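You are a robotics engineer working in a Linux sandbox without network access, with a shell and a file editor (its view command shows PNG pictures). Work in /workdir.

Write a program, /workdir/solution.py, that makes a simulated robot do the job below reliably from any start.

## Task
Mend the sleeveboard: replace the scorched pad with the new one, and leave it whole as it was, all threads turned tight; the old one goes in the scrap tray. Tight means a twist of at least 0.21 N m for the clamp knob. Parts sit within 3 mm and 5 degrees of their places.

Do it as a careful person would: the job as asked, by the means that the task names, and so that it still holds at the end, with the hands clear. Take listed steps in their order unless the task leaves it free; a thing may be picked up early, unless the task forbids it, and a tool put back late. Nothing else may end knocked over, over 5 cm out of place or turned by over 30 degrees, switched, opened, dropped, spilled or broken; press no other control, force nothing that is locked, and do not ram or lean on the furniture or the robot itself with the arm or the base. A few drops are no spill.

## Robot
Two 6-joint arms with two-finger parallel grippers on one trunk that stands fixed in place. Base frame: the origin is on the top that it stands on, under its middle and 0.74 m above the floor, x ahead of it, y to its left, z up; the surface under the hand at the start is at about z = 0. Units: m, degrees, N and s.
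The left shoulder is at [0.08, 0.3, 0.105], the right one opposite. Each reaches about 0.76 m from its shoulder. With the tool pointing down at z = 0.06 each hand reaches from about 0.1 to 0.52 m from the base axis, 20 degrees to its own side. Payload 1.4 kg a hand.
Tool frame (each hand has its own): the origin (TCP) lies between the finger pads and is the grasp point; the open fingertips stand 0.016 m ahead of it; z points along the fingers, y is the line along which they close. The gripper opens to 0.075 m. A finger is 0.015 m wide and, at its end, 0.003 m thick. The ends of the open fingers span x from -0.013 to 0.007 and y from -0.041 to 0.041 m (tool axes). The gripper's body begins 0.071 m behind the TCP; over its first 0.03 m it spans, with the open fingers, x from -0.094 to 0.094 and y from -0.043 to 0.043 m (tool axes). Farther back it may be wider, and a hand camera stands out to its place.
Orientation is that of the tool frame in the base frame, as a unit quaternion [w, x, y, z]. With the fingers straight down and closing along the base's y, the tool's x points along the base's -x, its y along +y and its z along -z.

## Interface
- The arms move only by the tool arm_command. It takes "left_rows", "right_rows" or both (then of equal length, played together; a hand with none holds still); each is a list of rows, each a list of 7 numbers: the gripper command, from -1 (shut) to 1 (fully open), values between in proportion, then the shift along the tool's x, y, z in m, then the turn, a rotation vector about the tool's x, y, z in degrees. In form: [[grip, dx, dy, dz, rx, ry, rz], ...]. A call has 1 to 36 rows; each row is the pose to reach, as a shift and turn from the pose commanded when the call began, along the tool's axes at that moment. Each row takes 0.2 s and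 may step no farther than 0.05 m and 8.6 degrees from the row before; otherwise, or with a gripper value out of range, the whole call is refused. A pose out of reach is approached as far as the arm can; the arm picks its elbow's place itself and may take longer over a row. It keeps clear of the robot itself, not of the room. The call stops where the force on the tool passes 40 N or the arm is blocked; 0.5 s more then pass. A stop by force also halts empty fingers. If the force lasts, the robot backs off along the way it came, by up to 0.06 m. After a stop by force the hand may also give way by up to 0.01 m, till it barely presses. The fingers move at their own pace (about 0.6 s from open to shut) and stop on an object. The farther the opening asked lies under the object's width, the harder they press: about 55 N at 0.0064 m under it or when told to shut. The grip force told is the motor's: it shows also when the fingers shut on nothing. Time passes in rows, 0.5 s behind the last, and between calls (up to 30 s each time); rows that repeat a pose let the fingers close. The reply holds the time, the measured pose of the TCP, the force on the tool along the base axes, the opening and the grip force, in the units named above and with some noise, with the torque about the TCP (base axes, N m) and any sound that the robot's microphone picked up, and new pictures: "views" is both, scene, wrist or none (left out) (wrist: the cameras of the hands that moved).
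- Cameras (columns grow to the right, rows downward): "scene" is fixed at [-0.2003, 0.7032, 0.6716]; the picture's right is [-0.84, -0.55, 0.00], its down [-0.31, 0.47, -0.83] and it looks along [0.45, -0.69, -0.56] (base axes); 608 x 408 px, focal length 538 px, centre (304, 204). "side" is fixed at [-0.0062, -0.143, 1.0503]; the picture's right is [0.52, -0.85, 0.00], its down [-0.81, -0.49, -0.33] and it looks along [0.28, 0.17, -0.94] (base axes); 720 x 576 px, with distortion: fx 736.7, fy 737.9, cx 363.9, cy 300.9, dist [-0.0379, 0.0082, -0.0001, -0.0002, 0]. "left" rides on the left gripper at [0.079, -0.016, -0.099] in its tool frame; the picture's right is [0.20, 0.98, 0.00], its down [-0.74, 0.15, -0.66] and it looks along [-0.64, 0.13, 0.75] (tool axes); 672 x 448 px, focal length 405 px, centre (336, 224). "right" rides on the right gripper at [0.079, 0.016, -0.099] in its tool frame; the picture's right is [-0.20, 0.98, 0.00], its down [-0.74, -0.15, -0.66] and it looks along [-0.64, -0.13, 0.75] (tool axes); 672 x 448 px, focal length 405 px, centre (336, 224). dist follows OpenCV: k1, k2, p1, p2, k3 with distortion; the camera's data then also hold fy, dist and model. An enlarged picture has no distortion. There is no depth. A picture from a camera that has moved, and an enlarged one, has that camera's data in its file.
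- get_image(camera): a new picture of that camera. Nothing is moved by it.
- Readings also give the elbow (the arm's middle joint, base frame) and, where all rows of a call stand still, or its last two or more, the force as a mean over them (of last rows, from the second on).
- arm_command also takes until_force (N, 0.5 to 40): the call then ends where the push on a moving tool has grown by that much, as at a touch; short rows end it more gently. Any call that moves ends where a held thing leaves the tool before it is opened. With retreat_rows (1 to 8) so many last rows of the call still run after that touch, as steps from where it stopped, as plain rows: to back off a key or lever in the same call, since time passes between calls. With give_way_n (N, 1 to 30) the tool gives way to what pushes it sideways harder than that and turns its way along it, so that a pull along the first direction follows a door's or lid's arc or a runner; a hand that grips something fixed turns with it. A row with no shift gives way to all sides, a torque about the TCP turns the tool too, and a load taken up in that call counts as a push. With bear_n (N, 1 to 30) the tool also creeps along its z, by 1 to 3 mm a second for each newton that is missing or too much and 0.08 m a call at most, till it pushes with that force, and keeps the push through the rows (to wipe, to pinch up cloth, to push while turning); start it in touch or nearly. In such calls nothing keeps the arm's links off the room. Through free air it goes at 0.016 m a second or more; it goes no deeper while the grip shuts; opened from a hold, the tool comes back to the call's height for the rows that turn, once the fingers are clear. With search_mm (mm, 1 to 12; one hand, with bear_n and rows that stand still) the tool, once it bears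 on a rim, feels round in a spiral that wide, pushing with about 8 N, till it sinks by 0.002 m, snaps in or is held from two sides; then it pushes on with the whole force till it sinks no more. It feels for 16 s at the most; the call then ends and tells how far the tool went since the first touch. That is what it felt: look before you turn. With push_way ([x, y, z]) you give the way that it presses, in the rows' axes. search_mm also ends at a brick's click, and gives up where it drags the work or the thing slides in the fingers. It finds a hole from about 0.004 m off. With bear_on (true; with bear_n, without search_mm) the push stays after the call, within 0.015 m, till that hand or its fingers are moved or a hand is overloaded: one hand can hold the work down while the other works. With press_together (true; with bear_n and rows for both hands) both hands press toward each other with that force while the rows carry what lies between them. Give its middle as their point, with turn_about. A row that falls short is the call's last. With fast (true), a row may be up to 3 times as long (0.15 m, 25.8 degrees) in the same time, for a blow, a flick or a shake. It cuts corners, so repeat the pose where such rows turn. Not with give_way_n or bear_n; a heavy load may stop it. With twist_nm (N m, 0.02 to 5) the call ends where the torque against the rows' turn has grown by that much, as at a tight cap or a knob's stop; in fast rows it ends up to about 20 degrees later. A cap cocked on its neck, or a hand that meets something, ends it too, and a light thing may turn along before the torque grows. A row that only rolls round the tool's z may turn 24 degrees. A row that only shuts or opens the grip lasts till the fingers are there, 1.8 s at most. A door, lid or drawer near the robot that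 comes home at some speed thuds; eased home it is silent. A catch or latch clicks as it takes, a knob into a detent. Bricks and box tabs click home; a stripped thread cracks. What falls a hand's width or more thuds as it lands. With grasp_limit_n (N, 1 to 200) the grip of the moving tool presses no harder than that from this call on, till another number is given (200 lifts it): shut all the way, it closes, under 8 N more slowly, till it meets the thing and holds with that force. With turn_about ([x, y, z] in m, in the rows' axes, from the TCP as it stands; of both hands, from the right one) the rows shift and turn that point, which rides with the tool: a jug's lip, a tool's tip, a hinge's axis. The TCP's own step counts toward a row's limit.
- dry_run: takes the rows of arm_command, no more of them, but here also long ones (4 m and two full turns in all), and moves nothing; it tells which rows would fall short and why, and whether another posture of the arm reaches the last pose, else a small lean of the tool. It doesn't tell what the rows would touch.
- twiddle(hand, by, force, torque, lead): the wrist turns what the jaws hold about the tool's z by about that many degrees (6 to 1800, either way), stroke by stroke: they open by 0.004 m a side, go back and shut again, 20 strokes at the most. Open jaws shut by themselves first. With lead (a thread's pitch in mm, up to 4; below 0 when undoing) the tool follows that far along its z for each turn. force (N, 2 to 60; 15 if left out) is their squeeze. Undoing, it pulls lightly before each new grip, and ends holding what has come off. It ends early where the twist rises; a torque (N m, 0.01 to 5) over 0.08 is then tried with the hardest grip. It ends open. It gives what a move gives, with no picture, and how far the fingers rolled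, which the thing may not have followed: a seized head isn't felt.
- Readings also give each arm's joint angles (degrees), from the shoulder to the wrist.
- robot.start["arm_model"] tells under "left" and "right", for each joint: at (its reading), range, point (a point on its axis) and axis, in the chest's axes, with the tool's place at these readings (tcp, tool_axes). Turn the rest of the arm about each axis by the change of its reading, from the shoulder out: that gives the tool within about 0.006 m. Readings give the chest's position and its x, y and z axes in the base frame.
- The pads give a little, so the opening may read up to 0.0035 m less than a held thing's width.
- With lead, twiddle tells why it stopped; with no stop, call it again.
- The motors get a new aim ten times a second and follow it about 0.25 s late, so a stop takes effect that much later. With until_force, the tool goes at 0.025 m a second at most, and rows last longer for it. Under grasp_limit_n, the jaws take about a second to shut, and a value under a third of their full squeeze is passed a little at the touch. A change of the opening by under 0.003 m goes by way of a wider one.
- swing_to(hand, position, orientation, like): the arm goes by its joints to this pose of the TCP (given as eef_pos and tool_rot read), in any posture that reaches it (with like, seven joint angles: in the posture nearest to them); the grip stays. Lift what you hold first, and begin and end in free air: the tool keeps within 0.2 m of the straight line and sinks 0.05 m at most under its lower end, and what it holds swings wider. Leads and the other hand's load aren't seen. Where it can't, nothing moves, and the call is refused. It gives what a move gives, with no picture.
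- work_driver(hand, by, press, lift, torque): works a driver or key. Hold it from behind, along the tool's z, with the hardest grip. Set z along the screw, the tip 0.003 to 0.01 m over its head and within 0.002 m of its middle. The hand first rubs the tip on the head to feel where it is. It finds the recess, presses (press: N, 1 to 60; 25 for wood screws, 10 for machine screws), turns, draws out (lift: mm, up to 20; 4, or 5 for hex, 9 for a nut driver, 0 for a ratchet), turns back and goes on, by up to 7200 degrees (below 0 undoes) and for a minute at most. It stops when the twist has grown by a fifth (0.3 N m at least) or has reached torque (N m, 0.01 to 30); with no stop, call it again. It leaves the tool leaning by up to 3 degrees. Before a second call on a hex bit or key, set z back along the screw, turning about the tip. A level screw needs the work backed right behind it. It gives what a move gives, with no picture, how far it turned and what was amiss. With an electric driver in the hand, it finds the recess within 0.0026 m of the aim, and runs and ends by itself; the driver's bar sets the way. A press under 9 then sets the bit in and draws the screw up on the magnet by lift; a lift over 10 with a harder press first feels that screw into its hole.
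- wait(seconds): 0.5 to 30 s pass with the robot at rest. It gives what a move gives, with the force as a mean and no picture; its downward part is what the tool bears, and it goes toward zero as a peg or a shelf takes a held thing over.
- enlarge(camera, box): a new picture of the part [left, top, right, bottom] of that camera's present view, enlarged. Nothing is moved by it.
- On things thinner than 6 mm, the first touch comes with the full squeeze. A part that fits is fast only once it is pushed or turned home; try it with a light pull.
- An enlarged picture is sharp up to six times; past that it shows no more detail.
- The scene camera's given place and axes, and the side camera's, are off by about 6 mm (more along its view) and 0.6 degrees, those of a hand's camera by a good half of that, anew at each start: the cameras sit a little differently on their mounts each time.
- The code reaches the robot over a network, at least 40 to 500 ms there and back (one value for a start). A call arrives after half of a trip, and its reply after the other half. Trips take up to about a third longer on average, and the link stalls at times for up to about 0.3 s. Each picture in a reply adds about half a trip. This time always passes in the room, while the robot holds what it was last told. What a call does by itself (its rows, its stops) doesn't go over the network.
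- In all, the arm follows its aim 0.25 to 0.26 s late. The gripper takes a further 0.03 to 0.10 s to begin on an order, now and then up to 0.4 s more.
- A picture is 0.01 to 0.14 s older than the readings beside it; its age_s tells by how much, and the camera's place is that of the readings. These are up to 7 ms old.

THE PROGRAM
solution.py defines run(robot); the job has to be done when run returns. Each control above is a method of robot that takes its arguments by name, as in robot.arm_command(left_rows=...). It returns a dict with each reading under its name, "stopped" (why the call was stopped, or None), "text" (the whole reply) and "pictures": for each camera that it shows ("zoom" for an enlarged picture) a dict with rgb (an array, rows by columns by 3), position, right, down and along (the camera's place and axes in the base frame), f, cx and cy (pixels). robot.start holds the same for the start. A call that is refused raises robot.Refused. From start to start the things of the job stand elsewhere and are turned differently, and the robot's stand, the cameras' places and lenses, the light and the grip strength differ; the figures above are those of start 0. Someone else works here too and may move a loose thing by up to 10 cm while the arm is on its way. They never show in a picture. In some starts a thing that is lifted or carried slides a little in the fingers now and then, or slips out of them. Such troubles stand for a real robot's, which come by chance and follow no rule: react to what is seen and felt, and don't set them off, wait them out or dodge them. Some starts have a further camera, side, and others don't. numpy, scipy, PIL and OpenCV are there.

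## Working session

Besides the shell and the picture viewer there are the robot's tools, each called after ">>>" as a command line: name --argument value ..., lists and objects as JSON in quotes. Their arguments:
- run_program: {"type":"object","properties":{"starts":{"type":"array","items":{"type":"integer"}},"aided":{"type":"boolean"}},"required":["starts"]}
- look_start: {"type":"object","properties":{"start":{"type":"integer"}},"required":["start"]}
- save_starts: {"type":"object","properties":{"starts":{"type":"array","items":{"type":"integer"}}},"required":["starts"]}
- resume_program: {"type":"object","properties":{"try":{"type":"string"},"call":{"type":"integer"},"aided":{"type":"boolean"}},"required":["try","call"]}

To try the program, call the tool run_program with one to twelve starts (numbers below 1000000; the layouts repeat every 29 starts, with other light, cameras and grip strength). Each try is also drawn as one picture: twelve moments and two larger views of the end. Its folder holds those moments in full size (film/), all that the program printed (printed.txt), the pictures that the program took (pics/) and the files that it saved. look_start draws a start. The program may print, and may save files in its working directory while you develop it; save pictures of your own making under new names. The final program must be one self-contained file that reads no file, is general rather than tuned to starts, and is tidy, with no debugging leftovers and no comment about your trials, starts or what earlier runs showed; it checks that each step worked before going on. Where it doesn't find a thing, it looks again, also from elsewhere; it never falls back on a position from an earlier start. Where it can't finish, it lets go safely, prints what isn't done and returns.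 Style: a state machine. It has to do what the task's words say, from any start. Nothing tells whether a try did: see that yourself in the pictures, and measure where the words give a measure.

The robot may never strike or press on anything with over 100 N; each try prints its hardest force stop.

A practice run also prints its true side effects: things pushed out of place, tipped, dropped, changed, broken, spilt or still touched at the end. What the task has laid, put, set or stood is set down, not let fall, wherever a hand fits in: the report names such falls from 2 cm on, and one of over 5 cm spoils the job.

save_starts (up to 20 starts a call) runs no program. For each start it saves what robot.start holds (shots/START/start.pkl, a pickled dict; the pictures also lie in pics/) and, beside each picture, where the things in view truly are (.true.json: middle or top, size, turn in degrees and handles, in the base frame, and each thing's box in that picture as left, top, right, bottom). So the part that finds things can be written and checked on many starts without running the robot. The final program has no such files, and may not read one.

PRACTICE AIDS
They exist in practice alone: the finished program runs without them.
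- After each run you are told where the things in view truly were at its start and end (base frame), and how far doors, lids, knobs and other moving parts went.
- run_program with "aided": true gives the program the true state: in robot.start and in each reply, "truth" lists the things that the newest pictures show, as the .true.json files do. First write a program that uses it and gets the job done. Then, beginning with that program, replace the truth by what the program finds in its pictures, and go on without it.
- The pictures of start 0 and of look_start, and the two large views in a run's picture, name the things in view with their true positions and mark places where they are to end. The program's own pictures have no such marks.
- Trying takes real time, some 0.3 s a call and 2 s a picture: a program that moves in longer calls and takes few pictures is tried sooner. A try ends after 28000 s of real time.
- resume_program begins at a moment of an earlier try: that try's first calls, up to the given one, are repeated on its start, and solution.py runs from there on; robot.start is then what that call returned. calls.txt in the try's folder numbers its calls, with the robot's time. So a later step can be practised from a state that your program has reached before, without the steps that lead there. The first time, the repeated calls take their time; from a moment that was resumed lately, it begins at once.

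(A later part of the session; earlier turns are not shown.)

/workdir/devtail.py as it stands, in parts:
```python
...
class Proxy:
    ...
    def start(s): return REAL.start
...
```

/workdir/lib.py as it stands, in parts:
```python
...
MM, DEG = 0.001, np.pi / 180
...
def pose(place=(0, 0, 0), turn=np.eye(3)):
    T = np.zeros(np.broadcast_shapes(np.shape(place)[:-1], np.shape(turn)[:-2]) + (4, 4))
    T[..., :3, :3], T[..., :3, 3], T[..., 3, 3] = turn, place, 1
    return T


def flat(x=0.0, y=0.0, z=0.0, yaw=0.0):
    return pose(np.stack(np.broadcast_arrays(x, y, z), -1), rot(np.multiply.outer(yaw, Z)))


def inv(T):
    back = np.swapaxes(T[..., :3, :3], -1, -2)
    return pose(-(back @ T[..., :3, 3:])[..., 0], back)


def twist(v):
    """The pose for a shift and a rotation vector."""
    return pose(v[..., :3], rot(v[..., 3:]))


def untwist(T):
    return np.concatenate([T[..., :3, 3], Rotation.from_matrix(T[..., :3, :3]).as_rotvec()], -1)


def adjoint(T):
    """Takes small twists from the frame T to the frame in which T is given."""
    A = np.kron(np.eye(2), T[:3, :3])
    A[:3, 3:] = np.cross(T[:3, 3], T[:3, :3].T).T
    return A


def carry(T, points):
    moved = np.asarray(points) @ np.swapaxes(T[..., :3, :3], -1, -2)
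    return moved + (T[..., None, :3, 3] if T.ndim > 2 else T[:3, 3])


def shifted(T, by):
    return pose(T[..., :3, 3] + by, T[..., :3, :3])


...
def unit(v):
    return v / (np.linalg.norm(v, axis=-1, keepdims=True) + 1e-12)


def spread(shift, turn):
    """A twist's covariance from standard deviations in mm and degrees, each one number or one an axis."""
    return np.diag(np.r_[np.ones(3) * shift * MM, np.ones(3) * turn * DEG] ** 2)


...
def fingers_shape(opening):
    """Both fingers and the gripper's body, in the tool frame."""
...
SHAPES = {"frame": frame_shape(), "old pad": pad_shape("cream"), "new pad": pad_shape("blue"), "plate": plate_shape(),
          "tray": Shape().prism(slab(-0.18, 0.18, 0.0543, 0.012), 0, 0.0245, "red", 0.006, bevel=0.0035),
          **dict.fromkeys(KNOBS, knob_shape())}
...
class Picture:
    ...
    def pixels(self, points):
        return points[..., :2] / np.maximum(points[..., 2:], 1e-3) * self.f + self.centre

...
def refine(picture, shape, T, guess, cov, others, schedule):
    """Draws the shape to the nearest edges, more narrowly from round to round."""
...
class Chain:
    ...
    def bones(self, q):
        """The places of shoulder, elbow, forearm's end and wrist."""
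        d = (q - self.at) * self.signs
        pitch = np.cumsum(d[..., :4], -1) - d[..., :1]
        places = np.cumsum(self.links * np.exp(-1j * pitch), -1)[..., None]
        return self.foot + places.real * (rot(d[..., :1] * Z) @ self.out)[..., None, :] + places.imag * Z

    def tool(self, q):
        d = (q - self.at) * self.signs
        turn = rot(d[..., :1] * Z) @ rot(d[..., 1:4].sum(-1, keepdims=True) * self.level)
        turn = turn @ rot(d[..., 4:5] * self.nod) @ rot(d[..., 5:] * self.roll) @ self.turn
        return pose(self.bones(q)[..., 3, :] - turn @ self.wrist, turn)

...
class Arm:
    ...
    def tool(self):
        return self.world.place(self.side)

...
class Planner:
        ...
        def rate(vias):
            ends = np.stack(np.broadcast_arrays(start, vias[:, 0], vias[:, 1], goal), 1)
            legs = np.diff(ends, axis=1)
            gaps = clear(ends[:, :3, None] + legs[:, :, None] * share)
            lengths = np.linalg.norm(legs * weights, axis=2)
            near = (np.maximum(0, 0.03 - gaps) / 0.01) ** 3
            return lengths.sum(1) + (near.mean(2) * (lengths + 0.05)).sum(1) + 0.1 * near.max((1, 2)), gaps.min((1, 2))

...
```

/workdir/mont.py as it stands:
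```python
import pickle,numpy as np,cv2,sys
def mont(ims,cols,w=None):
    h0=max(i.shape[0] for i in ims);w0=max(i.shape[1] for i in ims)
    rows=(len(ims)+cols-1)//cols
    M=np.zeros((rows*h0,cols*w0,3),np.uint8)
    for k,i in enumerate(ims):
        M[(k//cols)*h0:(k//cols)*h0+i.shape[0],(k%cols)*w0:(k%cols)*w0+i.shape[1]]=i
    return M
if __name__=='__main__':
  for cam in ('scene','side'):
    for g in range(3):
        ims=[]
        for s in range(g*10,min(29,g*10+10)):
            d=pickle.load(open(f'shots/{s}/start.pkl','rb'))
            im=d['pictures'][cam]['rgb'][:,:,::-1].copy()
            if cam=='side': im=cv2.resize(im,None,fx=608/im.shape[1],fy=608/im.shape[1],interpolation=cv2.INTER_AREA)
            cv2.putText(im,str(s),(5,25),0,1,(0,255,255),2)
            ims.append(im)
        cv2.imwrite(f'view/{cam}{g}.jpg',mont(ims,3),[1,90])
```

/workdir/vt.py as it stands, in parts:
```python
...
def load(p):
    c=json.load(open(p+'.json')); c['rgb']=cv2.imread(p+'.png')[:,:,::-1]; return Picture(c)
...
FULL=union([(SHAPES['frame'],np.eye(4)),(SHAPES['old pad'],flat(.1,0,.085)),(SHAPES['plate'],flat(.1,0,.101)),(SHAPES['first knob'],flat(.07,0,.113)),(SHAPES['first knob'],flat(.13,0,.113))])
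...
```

```bash
cd /workdir && cat > t15.py <<'EOF'
from lib import *
import pickle,sys,glob
from scipy.optimize import least_squares
np.set_printoptions(suppress=True,linewidth=200,precision=2)
U=np.array([1e3,1e3,1e3,57.3,57.3,57.3])
def grav(ch,q):
    b=ch.bones(q);T=ch.tool(q);out=unit((b[:,3]-ch.foot)*[1,1,0]);r=lambda p:((p-ch.foot)*out).sum(-1)
    hand=carry(T,np.array([[-.02,0,-.09]]))[:,0]
    m=[(1.2,(b[:,0]+b[:,1])/2),(1.0,(b[:,1]+b[:,2])/2),(.4,b[:,3]),(.8,hand)]
    t=np.zeros((len(q),6))
    for j,(pv,ms) in enumerate(((0,m),(1,m[1:]),(2,m[2:]))): t[:,j+1]=sum(a*9.8*(r(p)-r(b[:,pv])) for a,p in ms)*ch.signs[j+1]
    return t
for run in sorted(glob.glob('runs/%s*'%sys.argv[1])):
  O,CH=pickle.load(open(run+'/obs.pkl','rb'))
  t=[o['truth']['sleeveboard frame'][0] for o in O if 'sleeveboard frame' in o['truth']][0];B0=flat(*t['centre'][:2],0,t['yaw']*DEG)
  for h in('left','right'):
    L=[o for o in O if o['side']==h and o['name']=='frame' and o['n']>150];ch=CH[h];Q=np.array([o['q'] for o in L]);S=np.array([o['slack'] for o in L]);M=L[-1]['mount'];G=grav(ch,Q);G-=G.mean(0)
    TT=np.array([o['T'] for o in L]);N=spread(.15,.05);Wt=np.array([np.linalg.cholesky(np.linalg.inv(np.linalg.inv(o['info']+np.eye(6))+N)).T for o in L])
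    SD=dict(off=[2,2,2,3,3,5],mount=[1,1,1,.2,.2,.2],B=[.3,.3,.01,.01,.01,.3],gain=[.02]*6,sag=[1e-6,.5,.5,.5,1e-6,1e-6],base=[5,5,5,1e-6,.5,.5],sl=[1]+[1e-6]*5,harm=[1.]*12,link=[3,3,3,3,3,3])
    def res(x,keys,raw=False):
        p={};i=0
        for k in keys: p[k]=x[i:i+len(SD[k])]*SD[k];i+=len(SD[k])
        g=lambda k:p.get(k,np.zeros(len(SD[k])))
        q=Q+S*(1+g('sl'))+g('off')*DEG+g('gain')*(Q-Q.mean(0))+g('sag')*DEG*G+(g('harm')[:6]*np.sin(Q)+g('harm')[6:]*np.cos(Q))*DEG
        l0,w0=ch.links,ch.wrist;ch.links=l0+np.r_[0,g('link')[:3]]*MM*l0/abs(l0);ch.wrist=w0+g('link')[3:]*MM;T=ch.tool(q);ch.links,ch.wrist=l0,w0
        b=g('base');C=pose(ch.foot)@twist(np.r_[b[:3]*MM,b[4]*DEG,b[5]*DEG,0])@pose(-ch.foot)@T@M@twist(g('mount')/U);B=B0@twist(g('B')/U)
        e=untwist(inv(inv(C)@B)@TT)
        if raw: return (e@adjoint(inv(flat(.1,0,.11))).T)*U,p
        return np.r_[np.einsum('nij,nj->ni',Wt,e).ravel(),x]
    print(run,h,len(L))
    for ex in([],['sl'],['gain'],['sag'],['base'],['link'],['gain','sag'],['gain','sag','base','link']):
        keys=['off','mount','B']+ex;s=least_squares(res,np.zeros(sum(len(SD[k]) for k in keys)),args=(keys,));R,p=res(s.x,keys,True)
        print('   %-22s %5.0f'%('+'.join(ex),s.cost),'rms',np.sqrt((R**2).mean(0)),*( [p[k]*(100 if k=='gain' else 1) for k in ex[:2]] if ex else [p['off'],p['mount']]))
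EOF
OMP_NUM_THREADS=1 python3 t15.py 013
```

```text
runs/013_start14 left 15
                            306 rms [1.15 0.64 0.85 0.4  0.19 0.14] [-0.31  1.02 -0.08  0.87  0.34  0.28] [ 0.19  2.28 -3.98 -0.11 -0.05 -0.05]
   sl                       304 rms [1.19 0.67 0.85 0.39 0.2  0.14] [0.14 0.   0.   0.   0.   0.  ]
   gain                     256 rms [1.07 0.61 0.71 0.38 0.16 0.13] [-0.02  0.74  0.42 -0.83 -1.26 -0.1 ]
   sag                      281 rms [1.17 0.63 0.8  0.37 0.18 0.14] [-0.    0.03  0.27 -0.07  0.    0.  ]
   base                     184 rms [1.03 0.47 0.77 0.22 0.12 0.13] [ 4.65  1.9  -2.38  0.    0.26 -0.53]
   link                     294 rms [1.2  0.63 0.83 0.39 0.18 0.14] [-0.55  0.42 -0.83 -0.79 -0.01  3.73]
   gain+sag                 222 rms [1.05 0.64 0.71 0.33 0.12 0.15] [-0.13 -2.09  0.25 -3.42 -0.34 -0.01] [ 0.    0.24 -0.21 -1.69  0.    0.  ]
   gain+sag+base+link       103 rms [0.83 0.48 0.52 0.19 0.08 0.11] [ 0.34 -0.62  2.06 -1.09  0.2   0.02] [ 0.    0.24 -0.45 -0.55 -0.   -0.  ]
runs/013_start14 right 15
                            308 rms [0.4  0.43 0.76 0.36 0.24 0.11] [ 0.96 -0.14  1.   -1.59  0.61 -4.42] [-0.09  2.12 -3.59 -0.01 -0.02 -0.02]
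   sl                       307 rms [0.39 0.43 0.76 0.36 0.24 0.11] [-0.03  0.    0.    0.    0.    0.  ]
   gain                     281 rms [0.47 0.39 0.76 0.34 0.23 0.12] [-0.28 -0.25  0.03 -0.5  -3.7  -0.14]
   sag                      301 rms [0.47 0.41 0.78 0.35 0.22 0.1 ] [-0.   -0.03  0.07 -0.21  0.    0.  ]
   base                     115 rms [0.25 0.22 0.3  0.3  0.14 0.12] [-3.36  1.91 -2.33  0.   -0.7  -0.53]
   link                     293 rms [0.44 0.42 0.75 0.35 0.24 0.11] [ 0.59 -0.48  3.68 -0.75  0.    7.05]
   gain+sag                 277 rms [0.49 0.41 0.75 0.34 0.22 0.11] [-0.34  0.71  0.19 -1.19 -3.33 -0.12] [ 0.   -0.08  0.04 -0.48  0.    0.  ]
   gain+sag+base+link        92 rms [0.26 0.25 0.3  0.25 0.14 0.1 ] [-0.66  0.31 -0.31  0.02 -1.89 -0.09] [ 0.   -0.09  0.16 -0.29 -0.   -0.  ]
runs/013_start2 left 13
                            345 rms [0.35 0.67 0.81 0.31 0.25 0.21] [-0.74  0.92  1.12  1.63  3.07  4.06] [-0.03  1.88 -2.22  0.01  0.    0.  ]
   sl                       345 rms [0.35 0.67 0.81 0.31 0.25 0.21] [-0.01  0.    0.    0.    0.    0.  ]
   gain                     257 rms [0.3  0.67 0.64 0.27 0.22 0.21] [-0.09 -0.79  0.21 -1.07 -0.42  0.15]
   sag                      214 rms [0.31 0.56 0.58 0.26 0.22 0.23] [-0.   -0.09  0.14  0.57  0.    0.  ]
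   base                     126 rms [0.24 0.39 0.39 0.28 0.14 0.12] [11.94  2.1  -3.44  0.    0.96 -1.05]
   link                     316 rms [0.46 0.66 0.77 0.31 0.24 0.21] [ 0.98  1.22 -6.15  0.   -0.07 -3.21]
   gain+sag                 170 rms [0.31 0.58 0.54 0.24 0.19 0.22] [ 0.74  4.4   0.58  1.16 -2.52  0.09] [ 0.   -0.38  0.51  0.8   0.    0.  ]
   gain+sag+base+link        92 rms [0.31 0.41 0.36 0.22 0.14 0.12] [ 0.51  2.51  0.27  0.14 -2.31 -0.01] [-0.   -0.25  0.16  0.26 -0.   -0.  ]
runs/013_start2 right 12
                            291 rms [0.42 0.62 0.35 0.36 0.14 0.23] [-0.77  0.48  1.15  0.13 -1.57  1.21] [ 0.25  2.03 -2.12 -0.04  0.06  0.03]
   sl                       265 rms [0.46 0.49 0.36 0.35 0.15 0.23] [-0.61  0.    0.    0.    0.    0.  ]
   gain                     247 rms [0.38 0.57 0.38 0.3  0.13 0.19] [ 0.99 -0.34 -0.12 -0.4  -0.92  0.09]
   sag                      281 rms [0.41 0.6  0.42 0.32 0.13 0.23] [-0.   -0.04 -0.13  0.23  0.    0.  ]
   base                     100 rms [0.22 0.38 0.21 0.16 0.05 0.1 ] [ 5.38 -5.04 -2.54 -0.   -0.71 -1.17]
   link                     281 rms [0.38 0.63 0.34 0.35 0.14 0.23] [ 0.7   0.03  3.78  0.05 -0.17  5.59]
   gain+sag                 228 rms [0.34 0.57 0.39 0.27 0.12 0.19] [ 1.1  -0.26  0.11  1.52 -1.89  0.1 ] [-0.    0.04 -0.02  0.75  0.    0.  ]
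   gain+sag+base+link        87 rms [0.22 0.37 0.2  0.17 0.05 0.09] [-0.48 -0.45  0.19 -0.39 -1.19  0.11] [ 0.    0.1   0.03 -0.1   0.   -0.  ]
runs/013_start5 left 13
                            202 rms [0.51 0.46 0.51 0.23 0.16 0.08] [-2.01  0.98  0.48  2.35 -0.81 -0.24] [-0.11  1.06 -2.04 -0.   -0.01  0.01]
   sl                       195 rms [0.48 0.45 0.51 0.23 0.16 0.07] [0.22 0.   0.   0.   0.   0.  ]
   gain                     182 rms [0.44 0.42 0.5  0.22 0.15 0.11] [-0.66 -0.05  0.26 -0.29 -0.1  -0.  ]
   sag                      197 rms [0.52 0.47 0.48 0.23 0.15 0.08] [ 0.   -0.01  0.1   0.09  0.    0.  ]
   base                      78 rms [0.28 0.36 0.27 0.14 0.1  0.05] [ 9.52  1.12 -6.32 -0.    0.57 -0.5 ]
   link                     191 rms [0.56 0.48 0.47 0.23 0.16 0.08] [-0.81  1.74 -0.24 -0.49  0.25  2.05]
   gain+sag                 176 rms [0.4  0.41 0.5  0.22 0.16 0.11] [-0.7  -3.41  0.33  0.08 -0.15  0.  ] [-0.    0.28 -0.31  0.34  0.    0.  ]
   gain+sag+base+link        61 rms [0.24 0.33 0.18 0.14 0.11 0.06] [ 0.23 -1.34  0.2  -0.48  2.13  0.02] [-0.    0.16 -0.17 -0.22  0.    0.  ]
runs/013_start5 right 14
                            156 rms [0.38 0.29 0.65 0.22 0.17 0.08] [ 0.04  0.12  0.52 -0.1   0.26  2.32] [ 0.22  1.36 -2.36 -0.04 -0.03 -0.05]
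   sl                       156 rms [0.38 0.29 0.65 0.22 0.17 0.08] [0.01 0.   0.   0.   0.   0.  ]
   gain                     146 rms [0.38 0.28 0.61 0.22 0.19 0.09] [ 0.01  0.73  0.2  -0.31 -0.08 -0.07]
   sag                      142 rms [0.34 0.33 0.65 0.21 0.18 0.08] [-0.    0.04 -0.22  0.35  0.    0.  ]
   base                      61 rms [0.31 0.31 0.28 0.16 0.07 0.07] [ 3.47 -2.97 -3.85  0.   -0.25 -0.6 ]
   link                     132 rms [0.38 0.29 0.67 0.2  0.19 0.08] [ 0.49 -2.34  1.35 -0.2  -0.32  3.04]
   gain+sag                 136 rms [0.35 0.29 0.64 0.21 0.19 0.1 ] [ 0.1  -1.24  0.33  0.07 -0.33 -0.09] [ 0.    0.18 -0.35  0.44  0.    0.  ]
   gain+sag+base+link        53 rms [0.36 0.27 0.29 0.14 0.07 0.07] [-0.04 -1.09  0.04  0.38  0.64  0.  ] [ 0.    0.09 -0.06 -0.   -0.    0.  ]
runs/013_start9 left 15
                           1299 rms [1.51 1.12 1.31 0.43 0.38 0.25] [ 1.93 -0.18  0.94 -4.94 -0.49  4.87] [ 0.83  3.09 -3.84 -0.09  0.06 -0.05]
   sl                      1291 rms [1.56 1.07 1.37 0.43 0.37 0.24] [-0.23  0.    0.    0.    0.    0.  ]
   gain                     728 rms [1.1  1.15 1.26 0.46 0.32 0.38] [ 2.2   3.17  0.12 -0.4   2.36 -0.04]
   sag                     1104 rms [1.95 1.21 1.27 0.42 0.39 0.24] [ 0.    0.14  0.02 -0.14  0.    0.  ]
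   base                     183 rms [0.47 0.59 0.64 0.33 0.13 0.18] [-20.53   3.76   3.8    0.     0.21  -0.87]
   link                    1100 rms [1.93 1.4  1.59 0.4  0.32 0.23] [-3.86 -3.19  1.25  0.2  -0.41  8.72]
   gain+sag                 726 rms [1.15 1.16 1.28 0.46 0.31 0.38] [ 2.18  0.86  0.09 -0.48  2.7  -0.04] [ 0.    0.18 -0.11 -0.12  0.    0.  ]
   gain+sag+base+link       162 rms [0.5  0.54 0.49 0.33 0.1  0.17] [ 0.28  1.41  0.79  0.39  0.15 -0.02] [ 0.   -0.05 -0.05  0.32 -0.    0.  ]
runs/013_start9 right 14
                            554 rms [0.98 0.63 0.8  0.51 0.2  0.11] [-0.63  0.74  0.71  1.89  1.81  1.78] [ 0.08  1.54 -2.42 -0.13  0.05  0.04]
   sl                       552 rms [0.96 0.62 0.79 0.5  0.2  0.11] [-0.15  0.    0.    0.    0.    0.  ]
   gain                     408 rms [1.28 0.48 0.46 0.44 0.19 0.17] [-0.6  -0.23  1.01 -0.23 -2.84 -0.07]
   sag                      482 rms [1.26 0.65 0.66 0.48 0.18 0.11] [-0.   -0.1   0.26 -0.36  0.    0.  ]
   base                     128 rms [0.5  0.38 0.59 0.21 0.12 0.12] [13.2  -2.28 -2.95 -0.   -0.69 -0.65]
   link                     427 rms [1.49 0.54 0.56 0.47 0.2  0.11] [ 2.91  5.05  0.26 -1.01 -0.03  1.14]
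   gain+sag                 380 rms [1.3  0.49 0.55 0.41 0.18 0.18] [-0.65 -1.92  1.15 -0.8  -1.89 -0.06] [ 0.    0.14  0.16 -0.67  0.    0.  ]
   gain+sag+base+link        96 rms [0.64 0.25 0.55 0.2  0.11 0.09] [ 0.02 -0.94  0.29  0.04 -0.66  0.16] [ 0.    0.12  0.06 -0.12  0.    0.  ]
```

```bash
cd /workdir && python3 - <<'EOF'
s=open('t15.py').read()
s=s.replace("harm=[1.]*12,","harm=[2.]*12,h2=[1.]*12,h3=[1.]*12,h5=[.5]*12,bxy=[10,10],bt=[1,1],sc=[.02],lat=[5],cross=[.02]*30,")
s=s.replace("        l0,w0=","        q=q+sum((g(k)[:6]*np.sin(n*Q)+g(k)[6:]*np.cos(n*Q))*DEG for k,n in(('h2',2),('h3',3),('h5',5)));Mx=np.zeros((6,6));Mx[~np.eye(6,dtype=bool)]=g('cross');q=q+(Q-Q.mean(0))@Mx\n        l0,w0=")
s=s.replace("b=g('base');","b=g('base')+np.r_[g('bxy'),0,0,g('bt')];T=shifted(T,np.cross(Z,unit((ch.bones(q)[:,3]-ch.foot)*[1,1,0]))*g('lat')*MM);")
s=s.replace("e=untwist(inv(inv(C)@B)@TT)","P=inv(C)@B;P=shifted(P,Z*(carry(P,np.array([[.08,0,.08]]))[:,0,2:]*g('sc')));e=untwist(inv(P)@TT)")
s=s.replace("for ex in([],['sl'],['gain'],['sag'],['base'],['link'],['gain','sag'],['gain','sag','base','link']):","for ex in([],['harm'],['h2'],['h3'],['h5'],['bxy'],['bt'],['sc'],['lat'],['cross'],['bxy','bt'],['bt','harm'],['bt','h2'],['bt','h3'],['bt','lat'],['bt','cross']):")
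s=s.replace("        print('   %-22s %5.0f'%('+'.join(ex),s.cost),'rms',np.sqrt((R**2).mean(0)),*( [p[k]*(100 if k=='gain' else 1) for k in ex[:2]] if ex else [p['off'],p['mount']]))","        print(' %s %.0f'%('+'.join(ex),s.cost),p[ex[0]] if ex in(['bt'],['sc'],['lat']) else '',end='')\n    print()")
open('t16.py','w').write(s)
EOF
OMP_NUM_THREADS=1 python3 t16.py 013
```

```text
runs/013_start14 left 15
  306  harm 232  h2 235  h3 240  h5 255  bxy 302  bt 190 [ 0.31 -0.5 ] sc 274 [0.01] lat 288 [-2.43] cross 96  bxy+bt 186  bt+harm 133  bt+h2 133  bt+h3 134  bt+lat 182  bt+cross 91 
runs/013_start14 right 15
  308  harm 258  h2 258  h3 254  h5 259  bxy 301  bt 124 [-0.6  -0.65] sc 298 [0.01] lat 216 [5.59] cross 59  bxy+bt 117  bt+harm 107  bt+h2 110  bt+h3 110  bt+lat 123  bt+cross 49 
runs/013_start2 left 13
  345  harm 193  h2 192  h3 198  h5 196  bxy 300  bt 160 [ 1.72 -0.75] sc 332 [0.01] lat 318 [-6.33] cross 59  bxy+bt 128  bt+harm 135  bt+h2 132  bt+h3 131  bt+lat 160  bt+cross 53 
runs/013_start2 right 12
  291  harm 234  h2 233  h3 229  h5 227  bxy 278  bt 128 [ 0.16 -1.48] sc 291 [0.] lat 273 [4.02] cross 54  bxy+bt 99  bt+harm 108  bt+h2 108  bt+h3 106  bt+lat 127  bt+cross 53 
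runs/013_start5 left 13
  202  harm 146  h2 137  h3 134  h5 134  bxy 174  bt 108 [ 1.06 -0.27] sc 201 [0.] lat 199 [-1.63] cross 61  bxy+bt 92  bt+harm 84  bt+h2 80  bt+h3 75  bt+lat 103  bt+cross 43 
runs/013_start5 right 14
  156  harm 132  h2 130  h3 128  h5 134  bxy 149  bt 79 [-0.16 -0.7 ] sc 156 [0.] lat 147 [1.55] cross 29  bxy+bt 71  bt+harm 64  bt+h2 63  bt+h3 63  bt+lat 79  bt+cross 28 
runs/013_start9 left 15
  1299  harm 658  h2 662  h3 677  h5 874  bxy 451  bt 911 [-1.33 -1.57] sc 1239 [0.02] lat 1053 [-9.48] cross 298  bxy+bt 184  bt+harm 506  bt+h2 510  bt+h3 518  bt+lat 853  bt+cross 195 
runs/013_start9 right 14
  554  harm 370  h2 350  h3 316  h5 347  bxy 357  bt 250 [-1.38 -0.08] sc 531 [0.02] lat 488 [4.21] cross 131  bxy+bt 131  bt+harm 162  bt+h2 160  bt+h3 145  bt+lat 249  bt+cross 104 
```

```bash
cd /workdir && cat > t17.py <<'EOF'
from lib import *
import pickle,sys,glob
from scipy.optimize import least_squares
exec(open('t15.py').read().split('for run in')[0])
for run in sorted(glob.glob('runs/%s*'%sys.argv[1])):
  O,CH=pickle.load(open(run+'/obs.pkl','rb'))
  t=[o['truth']['sleeveboard frame'][0] for o in O if 'sleeveboard frame' in o['truth']][0];B0=flat(*t['centre'][:2],0,t['yaw']*DEG);D={}
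  for h in CH:
    L=[o for o in O if o['side']==h and o['name']=='frame' and o['n']>150];Q=np.array([o['q'] for o in L]);G=grav(CH[h],Q)
    D[h]=(Q,np.array([o['slack'] for o in L]),L[-1]['mount'],G-G.mean(0),np.array([o['T'] for o in L]),np.array([np.linalg.cholesky(np.linalg.inv(np.linalg.inv(o['info']+np.eye(6))+spread(.15,.05))).T for o in L]))
  SD=dict(off=[2,2,2,3,3,5]*2,mount=[1,1,1,.2,.2,.2]*2,B=[.3,.3,.01,.01,.01,.3],yaw=[3],pitch=[2],roll=[2],xyz=[10,10,10],btilt=[1,1],base=[5,5,5,.5,.5,.01]*2,sag=[1e-6,.5,.5,.5,1e-6,1e-6]*2,gain=[.02]*12,sc=[.02])
  def res(x,keys,raw=False):
    p={};i=0
    for k in keys: p[k]=x[i:i+len(SD[k])]*SD[k];i+=len(SD[k])
    g=lambda k:p.get(k,np.zeros(len(SD[k])));out=[];R=[]
    for k,h in enumerate(CH):
        Q,S,M,G,TT,Wt=D[h];ch=CH[h];s=slice(6*k,6*k+6)
        C=twist(np.r_[g('xyz'),g('roll'),g('pitch'),g('yaw')]/U)@pose(ch.foot)@twist(g('base')[s]/U)@pose(-ch.foot)@ch.tool(Q+S+g('off')[s]*DEG+g('sag')[s]*G*DEG+g('gain')[s]*(Q-Q.mean(0)))@M@twist(g('mount')[s]/U)
        P=inv(C)@B0@twist((g('B')+np.r_[0,0,0,g('btilt'),0])/U);P=shifted(P,Z*(carry(P,np.array([[.08,0,.08]]))[:,0,2:]*g('sc')))
        e=untwist(inv(P)@TT);out.append(np.einsum('nij,nj->ni',Wt,e).ravel());R.append(e@adjoint(inv(flat(.1,0,.11))).T*U)
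    return (np.vstack(R),p) if raw else np.r_[np.concatenate(out),x]
  print(run,sum(len(d[0]) for d in D.values()))
  for ex in([],['yaw'],['yaw','pitch'],['yaw','btilt'],['yaw','pitch','roll'],['yaw','pitch','roll','xyz'],['yaw','pitch','roll','xyz','base'],['yaw','pitch','roll','xyz','sag'],['yaw','pitch','roll','xyz','gain'],['yaw','pitch','roll','xyz','sc']):
    keys=['off','mount','B']+ex;s=least_squares(res,np.zeros(sum(len(SD[k]) for k in keys)),args=(keys,));R,p=res(s.x,keys,True)
    print('   %-26s %5.0f'%('+'.join(ex),s.cost),np.sqrt((R**2).mean(0)),np.concatenate([p[k] for k in ex if len(SD[k])<4]+[[]]),p['off'].round(1) if ex[-1:]==['xyz'] else '')
EOF
OMP_NUM_THREADS=1 python3 t17.py 013; python3 -c "
import pickle;d=pickle.load(open('/workdir/shots/9/start.pkl','rb'));m=d['arm_model']['left'];print({k:m[k] for k in m}, d['chest position'],d['chest axes'])"
```

```text
runs/013_start14 30
                                635 [0.86 0.51 0.78 0.37 0.23 0.14] [] 
   yaw                          633 [0.86 0.51 0.78 0.37 0.23 0.14] [-0.14] 
   yaw+pitch                    385 [0.79 0.38 0.72 0.28 0.16 0.12] [-0.1 -0.8] 
   yaw+btilt                    342 [0.72 0.35 0.74 0.28 0.17 0.12] [-0.27 -0.82  0.34] 
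   yaw+pitch+roll               353 [0.78 0.39 0.77 0.28 0.17 0.12] [-0.25 -0.82 -0.33] 
   yaw+pitch+roll+xyz           335 [0.72 0.35 0.75 0.28 0.17 0.12] [-0.9  -0.85 -0.34  1.75  3.01 -3.6 ] [-0.5  1.6 -0.6  1.4  0.2  0.3  0.7  0.5  0.3 -1.1  0.1 -4.5]
   yaw+pitch+roll+xyz+base      296 [0.74 0.36 0.58 0.26 0.13 0.12] [-0.73 -0.53 -0.17  0.86  2.68 -2.67] 
   yaw+pitch+roll+xyz+sag       289 [0.76 0.34 0.62 0.27 0.16 0.12] [-0.94 -0.86 -0.35  1.68  3.16 -4.65] 
   yaw+pitch+roll+xyz+gain      233 [0.66 0.35 0.64 0.27 0.17 0.11] [-1.06 -0.84 -0.41  1.14  2.58 -4.49] 
   yaw+pitch+roll+xyz+sc        310 [0.76 0.36 0.79 0.27 0.17 0.12] [-0.94 -0.84 -0.31  1.95  3.13 -3.35  0.01] 
runs/013_start2 25
                                740 [0.47 0.68 0.57 0.31 0.16 0.23] [] 
   yaw                          707 [0.45 0.68 0.55 0.31 0.16 0.23] [-0.89] 
   yaw+pitch                    600 [0.54 0.63 0.38 0.26 0.13 0.17] [-0.99 -0.77] 
   yaw+btilt                    556 [0.49 0.6  0.37 0.26 0.13 0.16] [-1.17 -0.87 -0.16] 
   yaw+pitch+roll               595 [0.55 0.62 0.38 0.26 0.13 0.17] [-1.22 -0.75 -0.29] 
   yaw+pitch+roll+xyz           285 [0.3  0.46 0.39 0.26 0.12 0.12] [-0.72 -1.18 -0.08  8.72 -1.02 -7.85] [-0.3  1.1  0.4  2.7  2.3  4.  -0.3  1.  -0.5  1.6 -2.6  0.4]
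   yaw+pitch+roll+xyz+base      216 [0.24 0.38 0.32 0.23 0.1  0.11] [-0.65 -1.14  0.05  8.77 -0.69 -3.72] 
   yaw+pitch+roll+xyz+sag       264 [0.27 0.43 0.34 0.27 0.13 0.11] [-0.69 -1.4  -0.2  10.07 -0.92 -6.19] 
   yaw+pitch+roll+xyz+gain      215 [0.2  0.47 0.32 0.27 0.12 0.12] [-0.67 -1.28 -0.35  9.95 -0.81 -7.54] 
   yaw+pitch+roll+xyz+sc        264 [0.31 0.51 0.39 0.26 0.12 0.12] [-0.72 -1.21 -0.16  8.9  -1.25 -7.08  0.01] 
runs/013_start5 27
                                503 [0.6  0.43 0.63 0.21 0.16 0.1 ] [] 
   yaw                          495 [0.61 0.42 0.62 0.22 0.17 0.1 ] [-0.35] 
   yaw+pitch                    429 [0.66 0.44 0.44 0.18 0.11 0.1 ] [-0.3  -0.47] 
   yaw+btilt                    413 [0.61 0.44 0.39 0.18 0.11 0.1 ] [-0.34 -0.51  0.11] 
   yaw+pitch+roll               427 [0.66 0.44 0.43 0.18 0.12 0.1 ] [-0.35 -0.46 -0.11] 
   yaw+pitch+roll+xyz           199 [0.41 0.39 0.44 0.17 0.11 0.07] [-0.73 -0.66 -0.18  7.64 -1.18 -6.94] [-1.6  0.8  0.1  3.3 -1.2 -0.1  0.9  0.5 -0.6  0.9 -0.3  1.8]
   yaw+pitch+roll+xyz+base      135 [0.29 0.34 0.28 0.15 0.08 0.06] [-0.41 -0.55  0.06  6.61 -0.36 -5.21] 
   yaw+pitch+roll+xyz+sag       157 [0.37 0.36 0.28 0.18 0.11 0.07] [-0.75 -0.66 -0.16  8.16 -1.64 -5.71] 
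   yaw+pitch+roll+xyz+gain      140 [0.35 0.34 0.27 0.18 0.11 0.07] [-0.77 -0.71 -0.11  8.42 -1.72 -6.31] 
   yaw+pitch+roll+xyz+sc        182 [0.37 0.38 0.34 0.17 0.11 0.07] [-0.74 -0.66 -0.19  7.82 -1.41 -6.55  0.01] 
runs/013_start9 29
                               1732 [1.27 0.92 1.06 0.45 0.3  0.18] [] 
   yaw                          987 [0.76 0.82 0.74 0.43 0.29 0.16] [2.71] 
   yaw+pitch                    566 [0.77 0.62 0.68 0.31 0.19 0.14] [ 2.71 -0.95] 
   yaw+btilt                    594 [0.76 0.64 0.67 0.31 0.2  0.14] [ 2.69 -0.92 -0.07] 
   yaw+pitch+roll               566 [0.77 0.62 0.68 0.31 0.19 0.14] [ 2.71 -0.95 -0.01] 
   yaw+pitch+roll+xyz           502 [0.75 0.62 0.68 0.31 0.19 0.14] [ 3.38 -0.92  0.01 -3.76 -3.31  0.75] [ 2.2  1.   0.4 -5.2 -0.9  4.4 -3.   0.8  1.8  1.2  1.3  1.2]
   yaw+pitch+roll+xyz+base      298 [0.49 0.5  0.63 0.28 0.13 0.15] [ 2.89 -0.74 -0.04 -3.25 -2.98 -0.31] 
   yaw+pitch+roll+xyz+sag       484 [0.76 0.62 0.61 0.32 0.17 0.14] [ 3.34 -0.91  0.01 -3.31 -3.4   0.63] 
   yaw+pitch+roll+xyz+gain      323 [0.61 0.48 0.5  0.32 0.16 0.16] [ 3.43 -0.88  0.03 -2.57 -3.32 -1.5 ] 
   yaw+pitch+roll+xyz+sc        491 [0.78 0.63 0.78 0.31 0.18 0.14] [ 3.36 -0.9   0.02 -3.66 -3.34  1.09  0.01] 
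{'at': [0.53, 25.31, 0.0, 74.79, 80.41, 89.48, 0.59], 'range': [[-148.0, 173.0], [-88.0, 118.0], [0.0, 0.0], [2.0, 175.0], [-88.0, 88.0], [2.0, 178.0], [-118.0, 118.0]], 'point': [[0.06, 0.3, -0.0409], [0.08, 0.2998, 0.0], [0.08, 0.2998, 0.0], [0.1929, 0.2987, 0.2387], [0.4446, 0.2964, 0.2548], [0.4834, 0.2961, 0.1805], [0.4436, 0.2961, 0.1455]], 'axis': [[0.0, 0.0, -1.0], [0.0092, 1.0, 0.0], [0.0, 0.0, 0.0], [0.0092, 1.0, 0.0], [0.0092, 1.0, 0.0], [0.9999, -0.0092, -0.009], [0.009, 0.009, 0.9999]], 'slides': [False, False, False, False, False, False, False], 'tcp': [0.3984, 0.2949, 0.0149], 'tool_axes': [[-1.0, -0.0011, 0.009], [-0.0012, 1.0, -0.009], [-0.009, -0.009, -0.9999]]} [-0.0, 0.0001, 0.1051] [[1.0, 0.0, 0.0], [0.0, 1.0, 0.0], [0.0, 0.0, 1.0]]
```

```bash
cd /workdir && cat > t18.py <<'EOF'
from vt import *
import glob,sys,os
np.set_printoptions(suppress=True,linewidth=200,precision=2)
nf=len(SHAPES['frame'].planes)
names=['base','pillar','wood']+['stud']*(nf-3)+['pad','plate']+['knob']*6
parts=['base','pillar','wood','pad','plate','knob']
for run in sorted(glob.glob('runs/013*')):
  O,CH=pickle.load(open(run+'/obs.pkl','rb'));rows=[];H=np.zeros((30,30));g=np.zeros(30);ss=[]
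  for o in O:
    if o['name']!='frame' or o['n']<200: continue
    f=[p for p in glob.glob(run+'/pics/*_%s.png'%o['side']) if int(os.path.basename(p).split('_')[0])==o['call']]
    if not f: continue
    pic=load(f[0][:-4]);fit=refine(pic,FULL,o['T'],o['T'],spread(3,1),[(fingers_shape(.075),inv(o['mount']))],[(1.3,.9),(.9,.9)])
    e=fit.edges;w=fit.weight.sum(1);r=(fit.weight*fit.miss).sum(1)/(w+1e-9);A=np.zeros((e.n,30))
    for k,p in enumerate(parts):
        m=np.array([names[int(s)]==p for s in e.rows[:,6]]);A[m,5*k:5*k+3]=e.rate[m,:3]*MM;A[m,5*k+3]=(e.rate[m,1]*np.sign(e.rows[m,1]))*MM
        top=e.rows[:,2]>e.rows[m,2].mean() if m.any() else m;A[m&~top,5*k+4]=e.rate[m&~top,2]*MM
    W=w[:,None]**.5;Bm=e.rate*W;A*=W;r=r*W[:,0];Pj=lambda M:M-Bm@np.linalg.lstsq(Bm,M,rcond=None)[0];A=Pj(A);r=Pj(r);H+=A.T@A;g+=A.T@r;ss.append(np.sqrt((r**2).sum()/w.sum()))
  pr=np.ones(30)*3.;pr[15:18]=1e6
  x=np.linalg.solve(H+np.diag(pr),g);print(run,len(ss),'rms px %.2f'%np.mean(ss))
  for k,p in enumerate(parts): print('   %-7s'%p,x[5*k:5*k+5])
EOF
OMP_NUM_THREADS=1 python3 t18.py
```

```text
runs/013_start14 3 rms px 0.76
   base    [-0.04 -0.06  0.03  0.08 -0.  ]
   pillar  [-0.01 -0.01  0.   -0.05  0.  ]
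   wood    [-0. -0. -0.  0. -0.]
   pad     [-0.   -0.   -0.    0.05 -0.15]
   plate   [ 0.12 -0.08  0.07 -0.04  0.  ]
   knob    [-0.01  0.18 -0.08  0.04  0.03]
runs/013_start2 2 rms px 0.88
   base    [ 0.    0.1   0.02 -0.1   0.07]
   pillar  [ 0.   -0.03 -0.02  0.03 -0.02]
   wood    [ 0.    0.03  0.02 -0.03  0.  ]
   pad     [-0.    0.   -0.   -0.16  0.  ]
   plate   [-0.11 -0.06 -0.08 -0.1  -0.27]
   knob    [ 0.13 -0.1   0.1  -0.35 -0.13]
runs/013_start5 3 rms px 0.80
   base    [ 0.02 -0.07  0.02  0.07 -0.01]
   pillar  [-0. -0. -0.  0. -0.]
   wood    [0. 0. 0. 0. 0.]
   pad     [-0.   -0.   -0.   -0.01  0.05]
   plate   [ 0.05  0.11 -0.02  0.01  0.15]
   knob    [-0.04 -0.    0.01  0.01  0.14]
runs/013_start9 4 rms px 0.85
   base    [0.   0.05 0.03 0.07 0.02]
   pillar  [-0.01  0.    0.   -0.    0.  ]
   wood    [ 0.01  0.04  0.03 -0.04  0.03]
   pad     [-0.   -0.   -0.   -0.04 -0.19]
   plate   [-0.01  0.06  0.08  0.03  0.09]
   knob    [ 0.04 -0.04 -0.05 -0.1  -0.14]
```

```bash
cd /workdir && ls runs/013_start9/pics | tr '\n' ' ' | cut -c1-900; echo; head -20 runs/013_start9/calls.txt | cut -c1-120; python3 -c "
from lib import *
import pickle
O,_=pickle.load(open('runs/013_start9/obs.pkl','rb'));print([(o['call'],o['side']) for o in O])"
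```

```text
000_left.json 000_left.png 000_right.json 000_right.png 000_scene.json 000_scene.png 000_side.json 000_side.png 014_scene.json 014_scene.png 015_side.json 015_side.png 017_left.json 017_left.png 021_left.json 021_left.png 026_left.json 026_left.png 030_left.json 030_left.png 034_left.json 034_left.png 038_left.json 038_left.png 042_left.json 042_left.png 045_left.json 045_left.png 049_left.json 049_left.png 053_right.json 053_right.png 057_right.json 057_right.png 061_right.json 061_right.png 065_right.json 065_right.png 069_right.json 069_right.png 072_right.json 072_right.png 076_right.json 076_right.png 080_right.json 080_right.png 085_left.json 085_left.png 089_left.json 089_left.png 092_left.json 092_left.png 096_left.json 096_left.png 100_left.json 100_left.png 103_left.json 103_left.png 107_left.json 107_left.png 110_left.json 110_left.png 115_right.json 115_right.png 119_right.js

1 2.5 s arm_command
2 3.3 s arm_command
3 4.9 s arm_command
4 6.8 s arm_command
5 7.6 s arm_command
6 9.7 s arm_command
7 10.5 s arm_command
8 12.1 s arm_command
9 14.0 s arm_command
10 18.5 s arm_command
11 18.6 s get_image
12 18.8 s get_image
13 20.0 s wait
14 20.1 s get_image
15 40.9 s arm_command
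16 42.0 s wait
17 42.1 s get_image
18 46.0 s arm_command
19 46.9 s arm_command
20 48.0 s wait
[(14, 'left'), (17, 'left'), (21, 'left'), (24, 'left'), (27, 'left'), (30, 'left'), (33, 'left'), (36, 'left'), (42, 'right'), (45, 'right'), (48, 'right'), (51, 'right'), (54, 'right'), (60, 'right'), (67, 'left'), (70, 'left'), (73, 'left'), (76, 'left'), (79, 'left'), (82, 'left'), (85, 'left'), (88, 'left'), (92, 'right'), (95, 'right'), (98, 'right'), (101, 'right'), (104, 'right'), (107, 'right'), (110, 'right'), (113, 'right')]
```

```bash
cd /workdir && python3 - <<'EOF'
s=open('t18.py').read()
s=s.replace("""    f=[p for p in glob.glob(run+'/pics/*_%s.png'%o['side']) if int(os.path.basename(p).split('_')[0])==o['call']]
""","""    f=[PIC[o['call']]]
""").replace("  for o in O:","  PIC=dict(zip([int(l.split()[0]) for l in open(run+'/calls.txt') if 'get_image' in l],[p for p in sorted(glob.glob(run+'/pics/*.png')) if '/000_' not in p]))\n  for o in O:")
open('t18.py','w').write(s)
EOF
OMP_NUM_THREADS=1 python3 t18.py
```

```text
runs/013_start14 29 rms px 0.55
   base    [ 0.06 -0.3   0.62 -0.36  1.22]
   pillar  [-0.25  0.35  1.84  0.31  0.65]
   wood    [ 0.48 -0.3   0.51 -0.34 -0.25]
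   pad     [-0.    0.   -0.   -0.03 -0.24]
   plate   [ 0.13 -0.08  0.19 -0.08  0.25]
   knob    [ 0.09 -0.02  0.21 -0.07  0.06]
runs/013_start2 24 rms px 0.49
   base    [0.1  0.09 0.38 0.01 0.75]
   pillar  [-0.03  0.02  1.    0.23  1.  ]
   wood    [ 0.03  0.02 -0.36 -0.38 -0.06]
   pad     [-0.   -0.   -0.    0.04 -0.05]
   plate   [-0.01 -0.   -0.09 -0.09  0.33]
   knob    [-0.   -0.01 -0.02 -0.02  0.07]
runs/013_start5 25 rms px 0.49
   base    [ 0.03  0.25  0.66 -0.06  1.3 ]
   pillar  [-0.49  0.41  1.76  0.28  1.06]
   wood    [ 0.34  0.02  0.44 -0.21 -0.36]
   pad     [ 0.   -0.   -0.    0.04 -0.09]
   plate   [ 0.07 -0.07  0.01 -0.06  0.28]
   knob    [-0.02 -0.06  0.14  0.01 -0.09]
runs/013_start9 29 rms px 0.55
   base    [-0.05 -0.08  0.67 -0.18  1.48]
   pillar  [-0.02  0.07  1.6   0.25  1.6 ]
   wood    [ 0.25 -0.08  0.21 -0.14  0.13]
   pad     [-0.    0.   -0.    0.02 -0.18]
   plate   [ 0.14 -0.    0.14 -0.1   0.18]
   knob    [ 0.06 -0.    0.18 -0.07 -0.05]
```

```bash
cd /workdir && cat > t19.py <<'EOF'
from vt import *
import glob,sys,os
ims=[]
for run,pick in(('runs/013_start9',(21,48)),('runs/013_start5',(20,44))):
  O,CH=pickle.load(open(run+'/obs.pkl','rb'))
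  PIC=dict(zip([int(l.split()[0]) for l in open(run+'/calls.txt') if 'get_image' in l],[p for p in sorted(glob.glob(run+'/pics/*.png')) if '/000_' not in p]))
  for c in pick:
    o=min(O,key=lambda o:abs(o['call']-c));pic=load(PIC[o['call']][:-4]);fit=refine(pic,FULL,o['T'],o['T'],spread(3,1),[(fingers_shape(.075),inv(o['mount']))],[(1.3,.9),(.9,.9)])
    im=cv2.resize(np.ascontiguousarray(pic.rgb[:,:,::-1].astype(np.uint8)),None,fx=3,fy=3,interpolation=cv2.INTER_CUBIC);e=fit.edges
    for p,gd in zip(e.pixels,((np.abs(fit.miss)<1.2)&(fit.weight>.3)).any(1)): cv2.circle(im,tuple(int((v*3+1)*16) for v in p),20,(0,255,0) if gd else (0,0,255),-1,16,4)
    c=np.median(e.pixels[e.rows[:,6]<2],0)*3;x,y=int(np.clip(c[0]-380,0,2016-760)),int(np.clip(c[1]-280,0,1344-560));ims.append(im[y:y+560,x:x+760])
cv2.imwrite('view/a.jpg',mont(ims,2),[1,92])
EOF
OMP_NUM_THREADS=1 python3 t19.py
```

```text
(no output)
```

View /workdir/view/a.jpg

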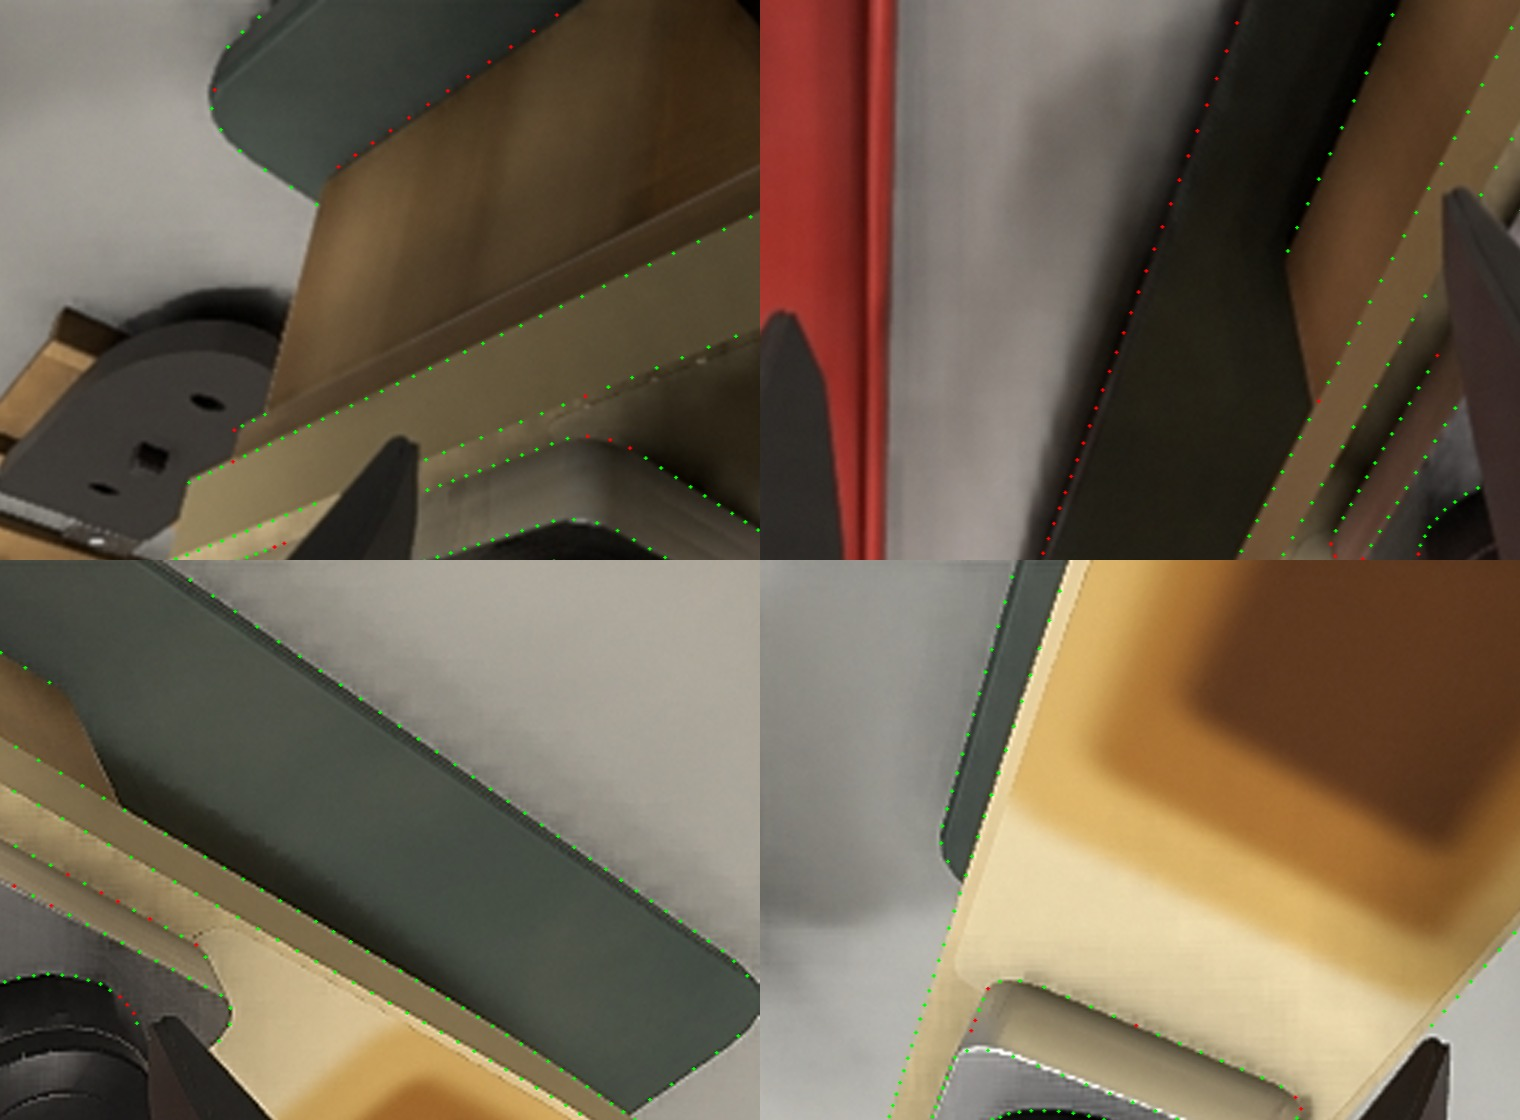

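```bash
cd /workdir && cat > t18.py <<'EOF'
from vt import *
import glob,sys,os,copy
np.set_printoptions(suppress=True,linewidth=200,precision=2)
nf=len(SHAPES['frame'].planes)
names=np.array(['base','pillar','wood']+['stud']*(nf-3)+['pad','plate']+['knob']*6)
parts=['base','pillar','wood','pad','plate','knob'];cols=['top','foot','half','x+','x-','bevel'];N=36
HH=np.zeros((N,N));gg=np.zeros(N)
def solve(H,g):
    pr=np.ones((6,6))*1.;pr[3,[0,1,2,3,4]]=1e6;pr[0,1]=1e6;pr[4,:5]=1e6;pr[0,2:5]=float(sys.argv[1])
    return np.linalg.solve(H+np.diag(pr.ravel()),g).reshape(6,6)
for run in sorted(glob.glob('runs/013*')):
  O,CH=pickle.load(open(run+'/obs.pkl','rb'));H=np.zeros((N,N));g=np.zeros(N);ss=[]
  PIC=dict(zip([int(l.split()[0]) for l in open(run+'/calls.txt') if 'get_image' in l],[p for p in sorted(glob.glob(run+'/pics/*.png')) if '/000_' not in p]))
  for o in O:
    if o['name']!='frame' or o['n']<150: continue
    pic=load(PIC[o['call']][:-4]);fit=refine(pic,FULL,o['T'],o['T'],spread(3,1),[(fingers_shape(.075),inv(o['mount']))],[(2,1.3),(1.3,.9),(1.2,1.2)])
    o.update(T=fit.T,info=fit.information)
    e=fit.edges;w=fit.weight.sum(1);r=(fit.weight*fit.miss).sum(1)/(w+1e-9);A=np.zeros((e.n,6,6));nx,ny=e.rows[:,4],-e.rows[:,3]
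    pts=carry(fit.T,e.rows[:,:3]);up=np.abs(unit(np.cross(pts,e.rows[:,3:6]@fit.T[:3,:3].T))@fit.T[:3,2]);bv=-(up+np.sqrt(1-up**2)-1)*pic.f/pts[:,2]
    for k,p in enumerate(parts):
        m=names[e.rows[:,6].astype(int)]==p;zz=FULL.edges[names[FULL.edges[:,6].astype(int)]==p,2];foot=e.rows[:,2]<zz.min()+1e-5
        A[:,k]=(m*np.array([e.rate[:,2]*~foot,e.rate[:,2]*foot,e.rate[:,1]*np.sign(ny)*(np.abs(ny)>.3),e.rate[:,0]*(nx>.3),e.rate[:,0]*(nx<-.3),bv*e.signed])).T*MM
    A[:,0,0]+=A[:,1,1];A[:,1,1]=0;A[:,1,5]=0
    A=A.reshape(e.n,N);W=w[:,None]**.5;Bm=e.rate*W;A*=W;r=r*W[:,0];Pj=lambda M:M-Bm@np.linalg.lstsq(Bm,M,rcond=None)[0];A=Pj(A);r=Pj(r);H+=A.T@A;g+=A.T@r;ss.append(np.sqrt((r**2).sum()/w.sum()))
  os.makedirs(run.replace('013','x13'),exist_ok=True);pickle.dump((O,CH),open(run.replace('013','x13')+'/obs.pkl','wb'))
  HH+=H;gg+=g;print(run,len(ss),'rms px %.3f'%np.mean(ss),solve(H,g)[0])
print('       ',cols)
for p,x in zip(parts,solve(HH,gg)): print('%-7s'%p,x)
EOF
OMP_NUM_THREADS=1 python3 t18.py 1e6
```

```text
runs/013_start14 30 rms px 0.605 [ 2.61  0.   -0.   -0.   -0.    3.78]
runs/013_start2 25 rms px 0.540 [ 0.87  0.   -0.    0.   -0.    0.69]
runs/013_start5 27 rms px 0.540 [ 2.37  0.   -0.   -0.   -0.    2.94]
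runs/013_start9 29 rms px 0.626 [ 2.8   0.   -0.   -0.   -0.    3.98]
        ['top', 'foot', 'half', 'x+', 'x-', 'bevel']
base    [ 2.53  0.   -0.    0.   -0.    3.47]
pillar  [ 0.    0.   -0.05 -0.24 -0.34  0.  ]
wood    [-1.    0.42 -0.42 -0.46  1.79 -0.85]
pad     [-0.   -0.    0.   -0.   -0.   -0.19]
plate   [ 0.    0.   -0.   -0.    0.    0.47]
knob    [-0.06  0.19 -0.07 -0.   -0.04 -0.28]
```

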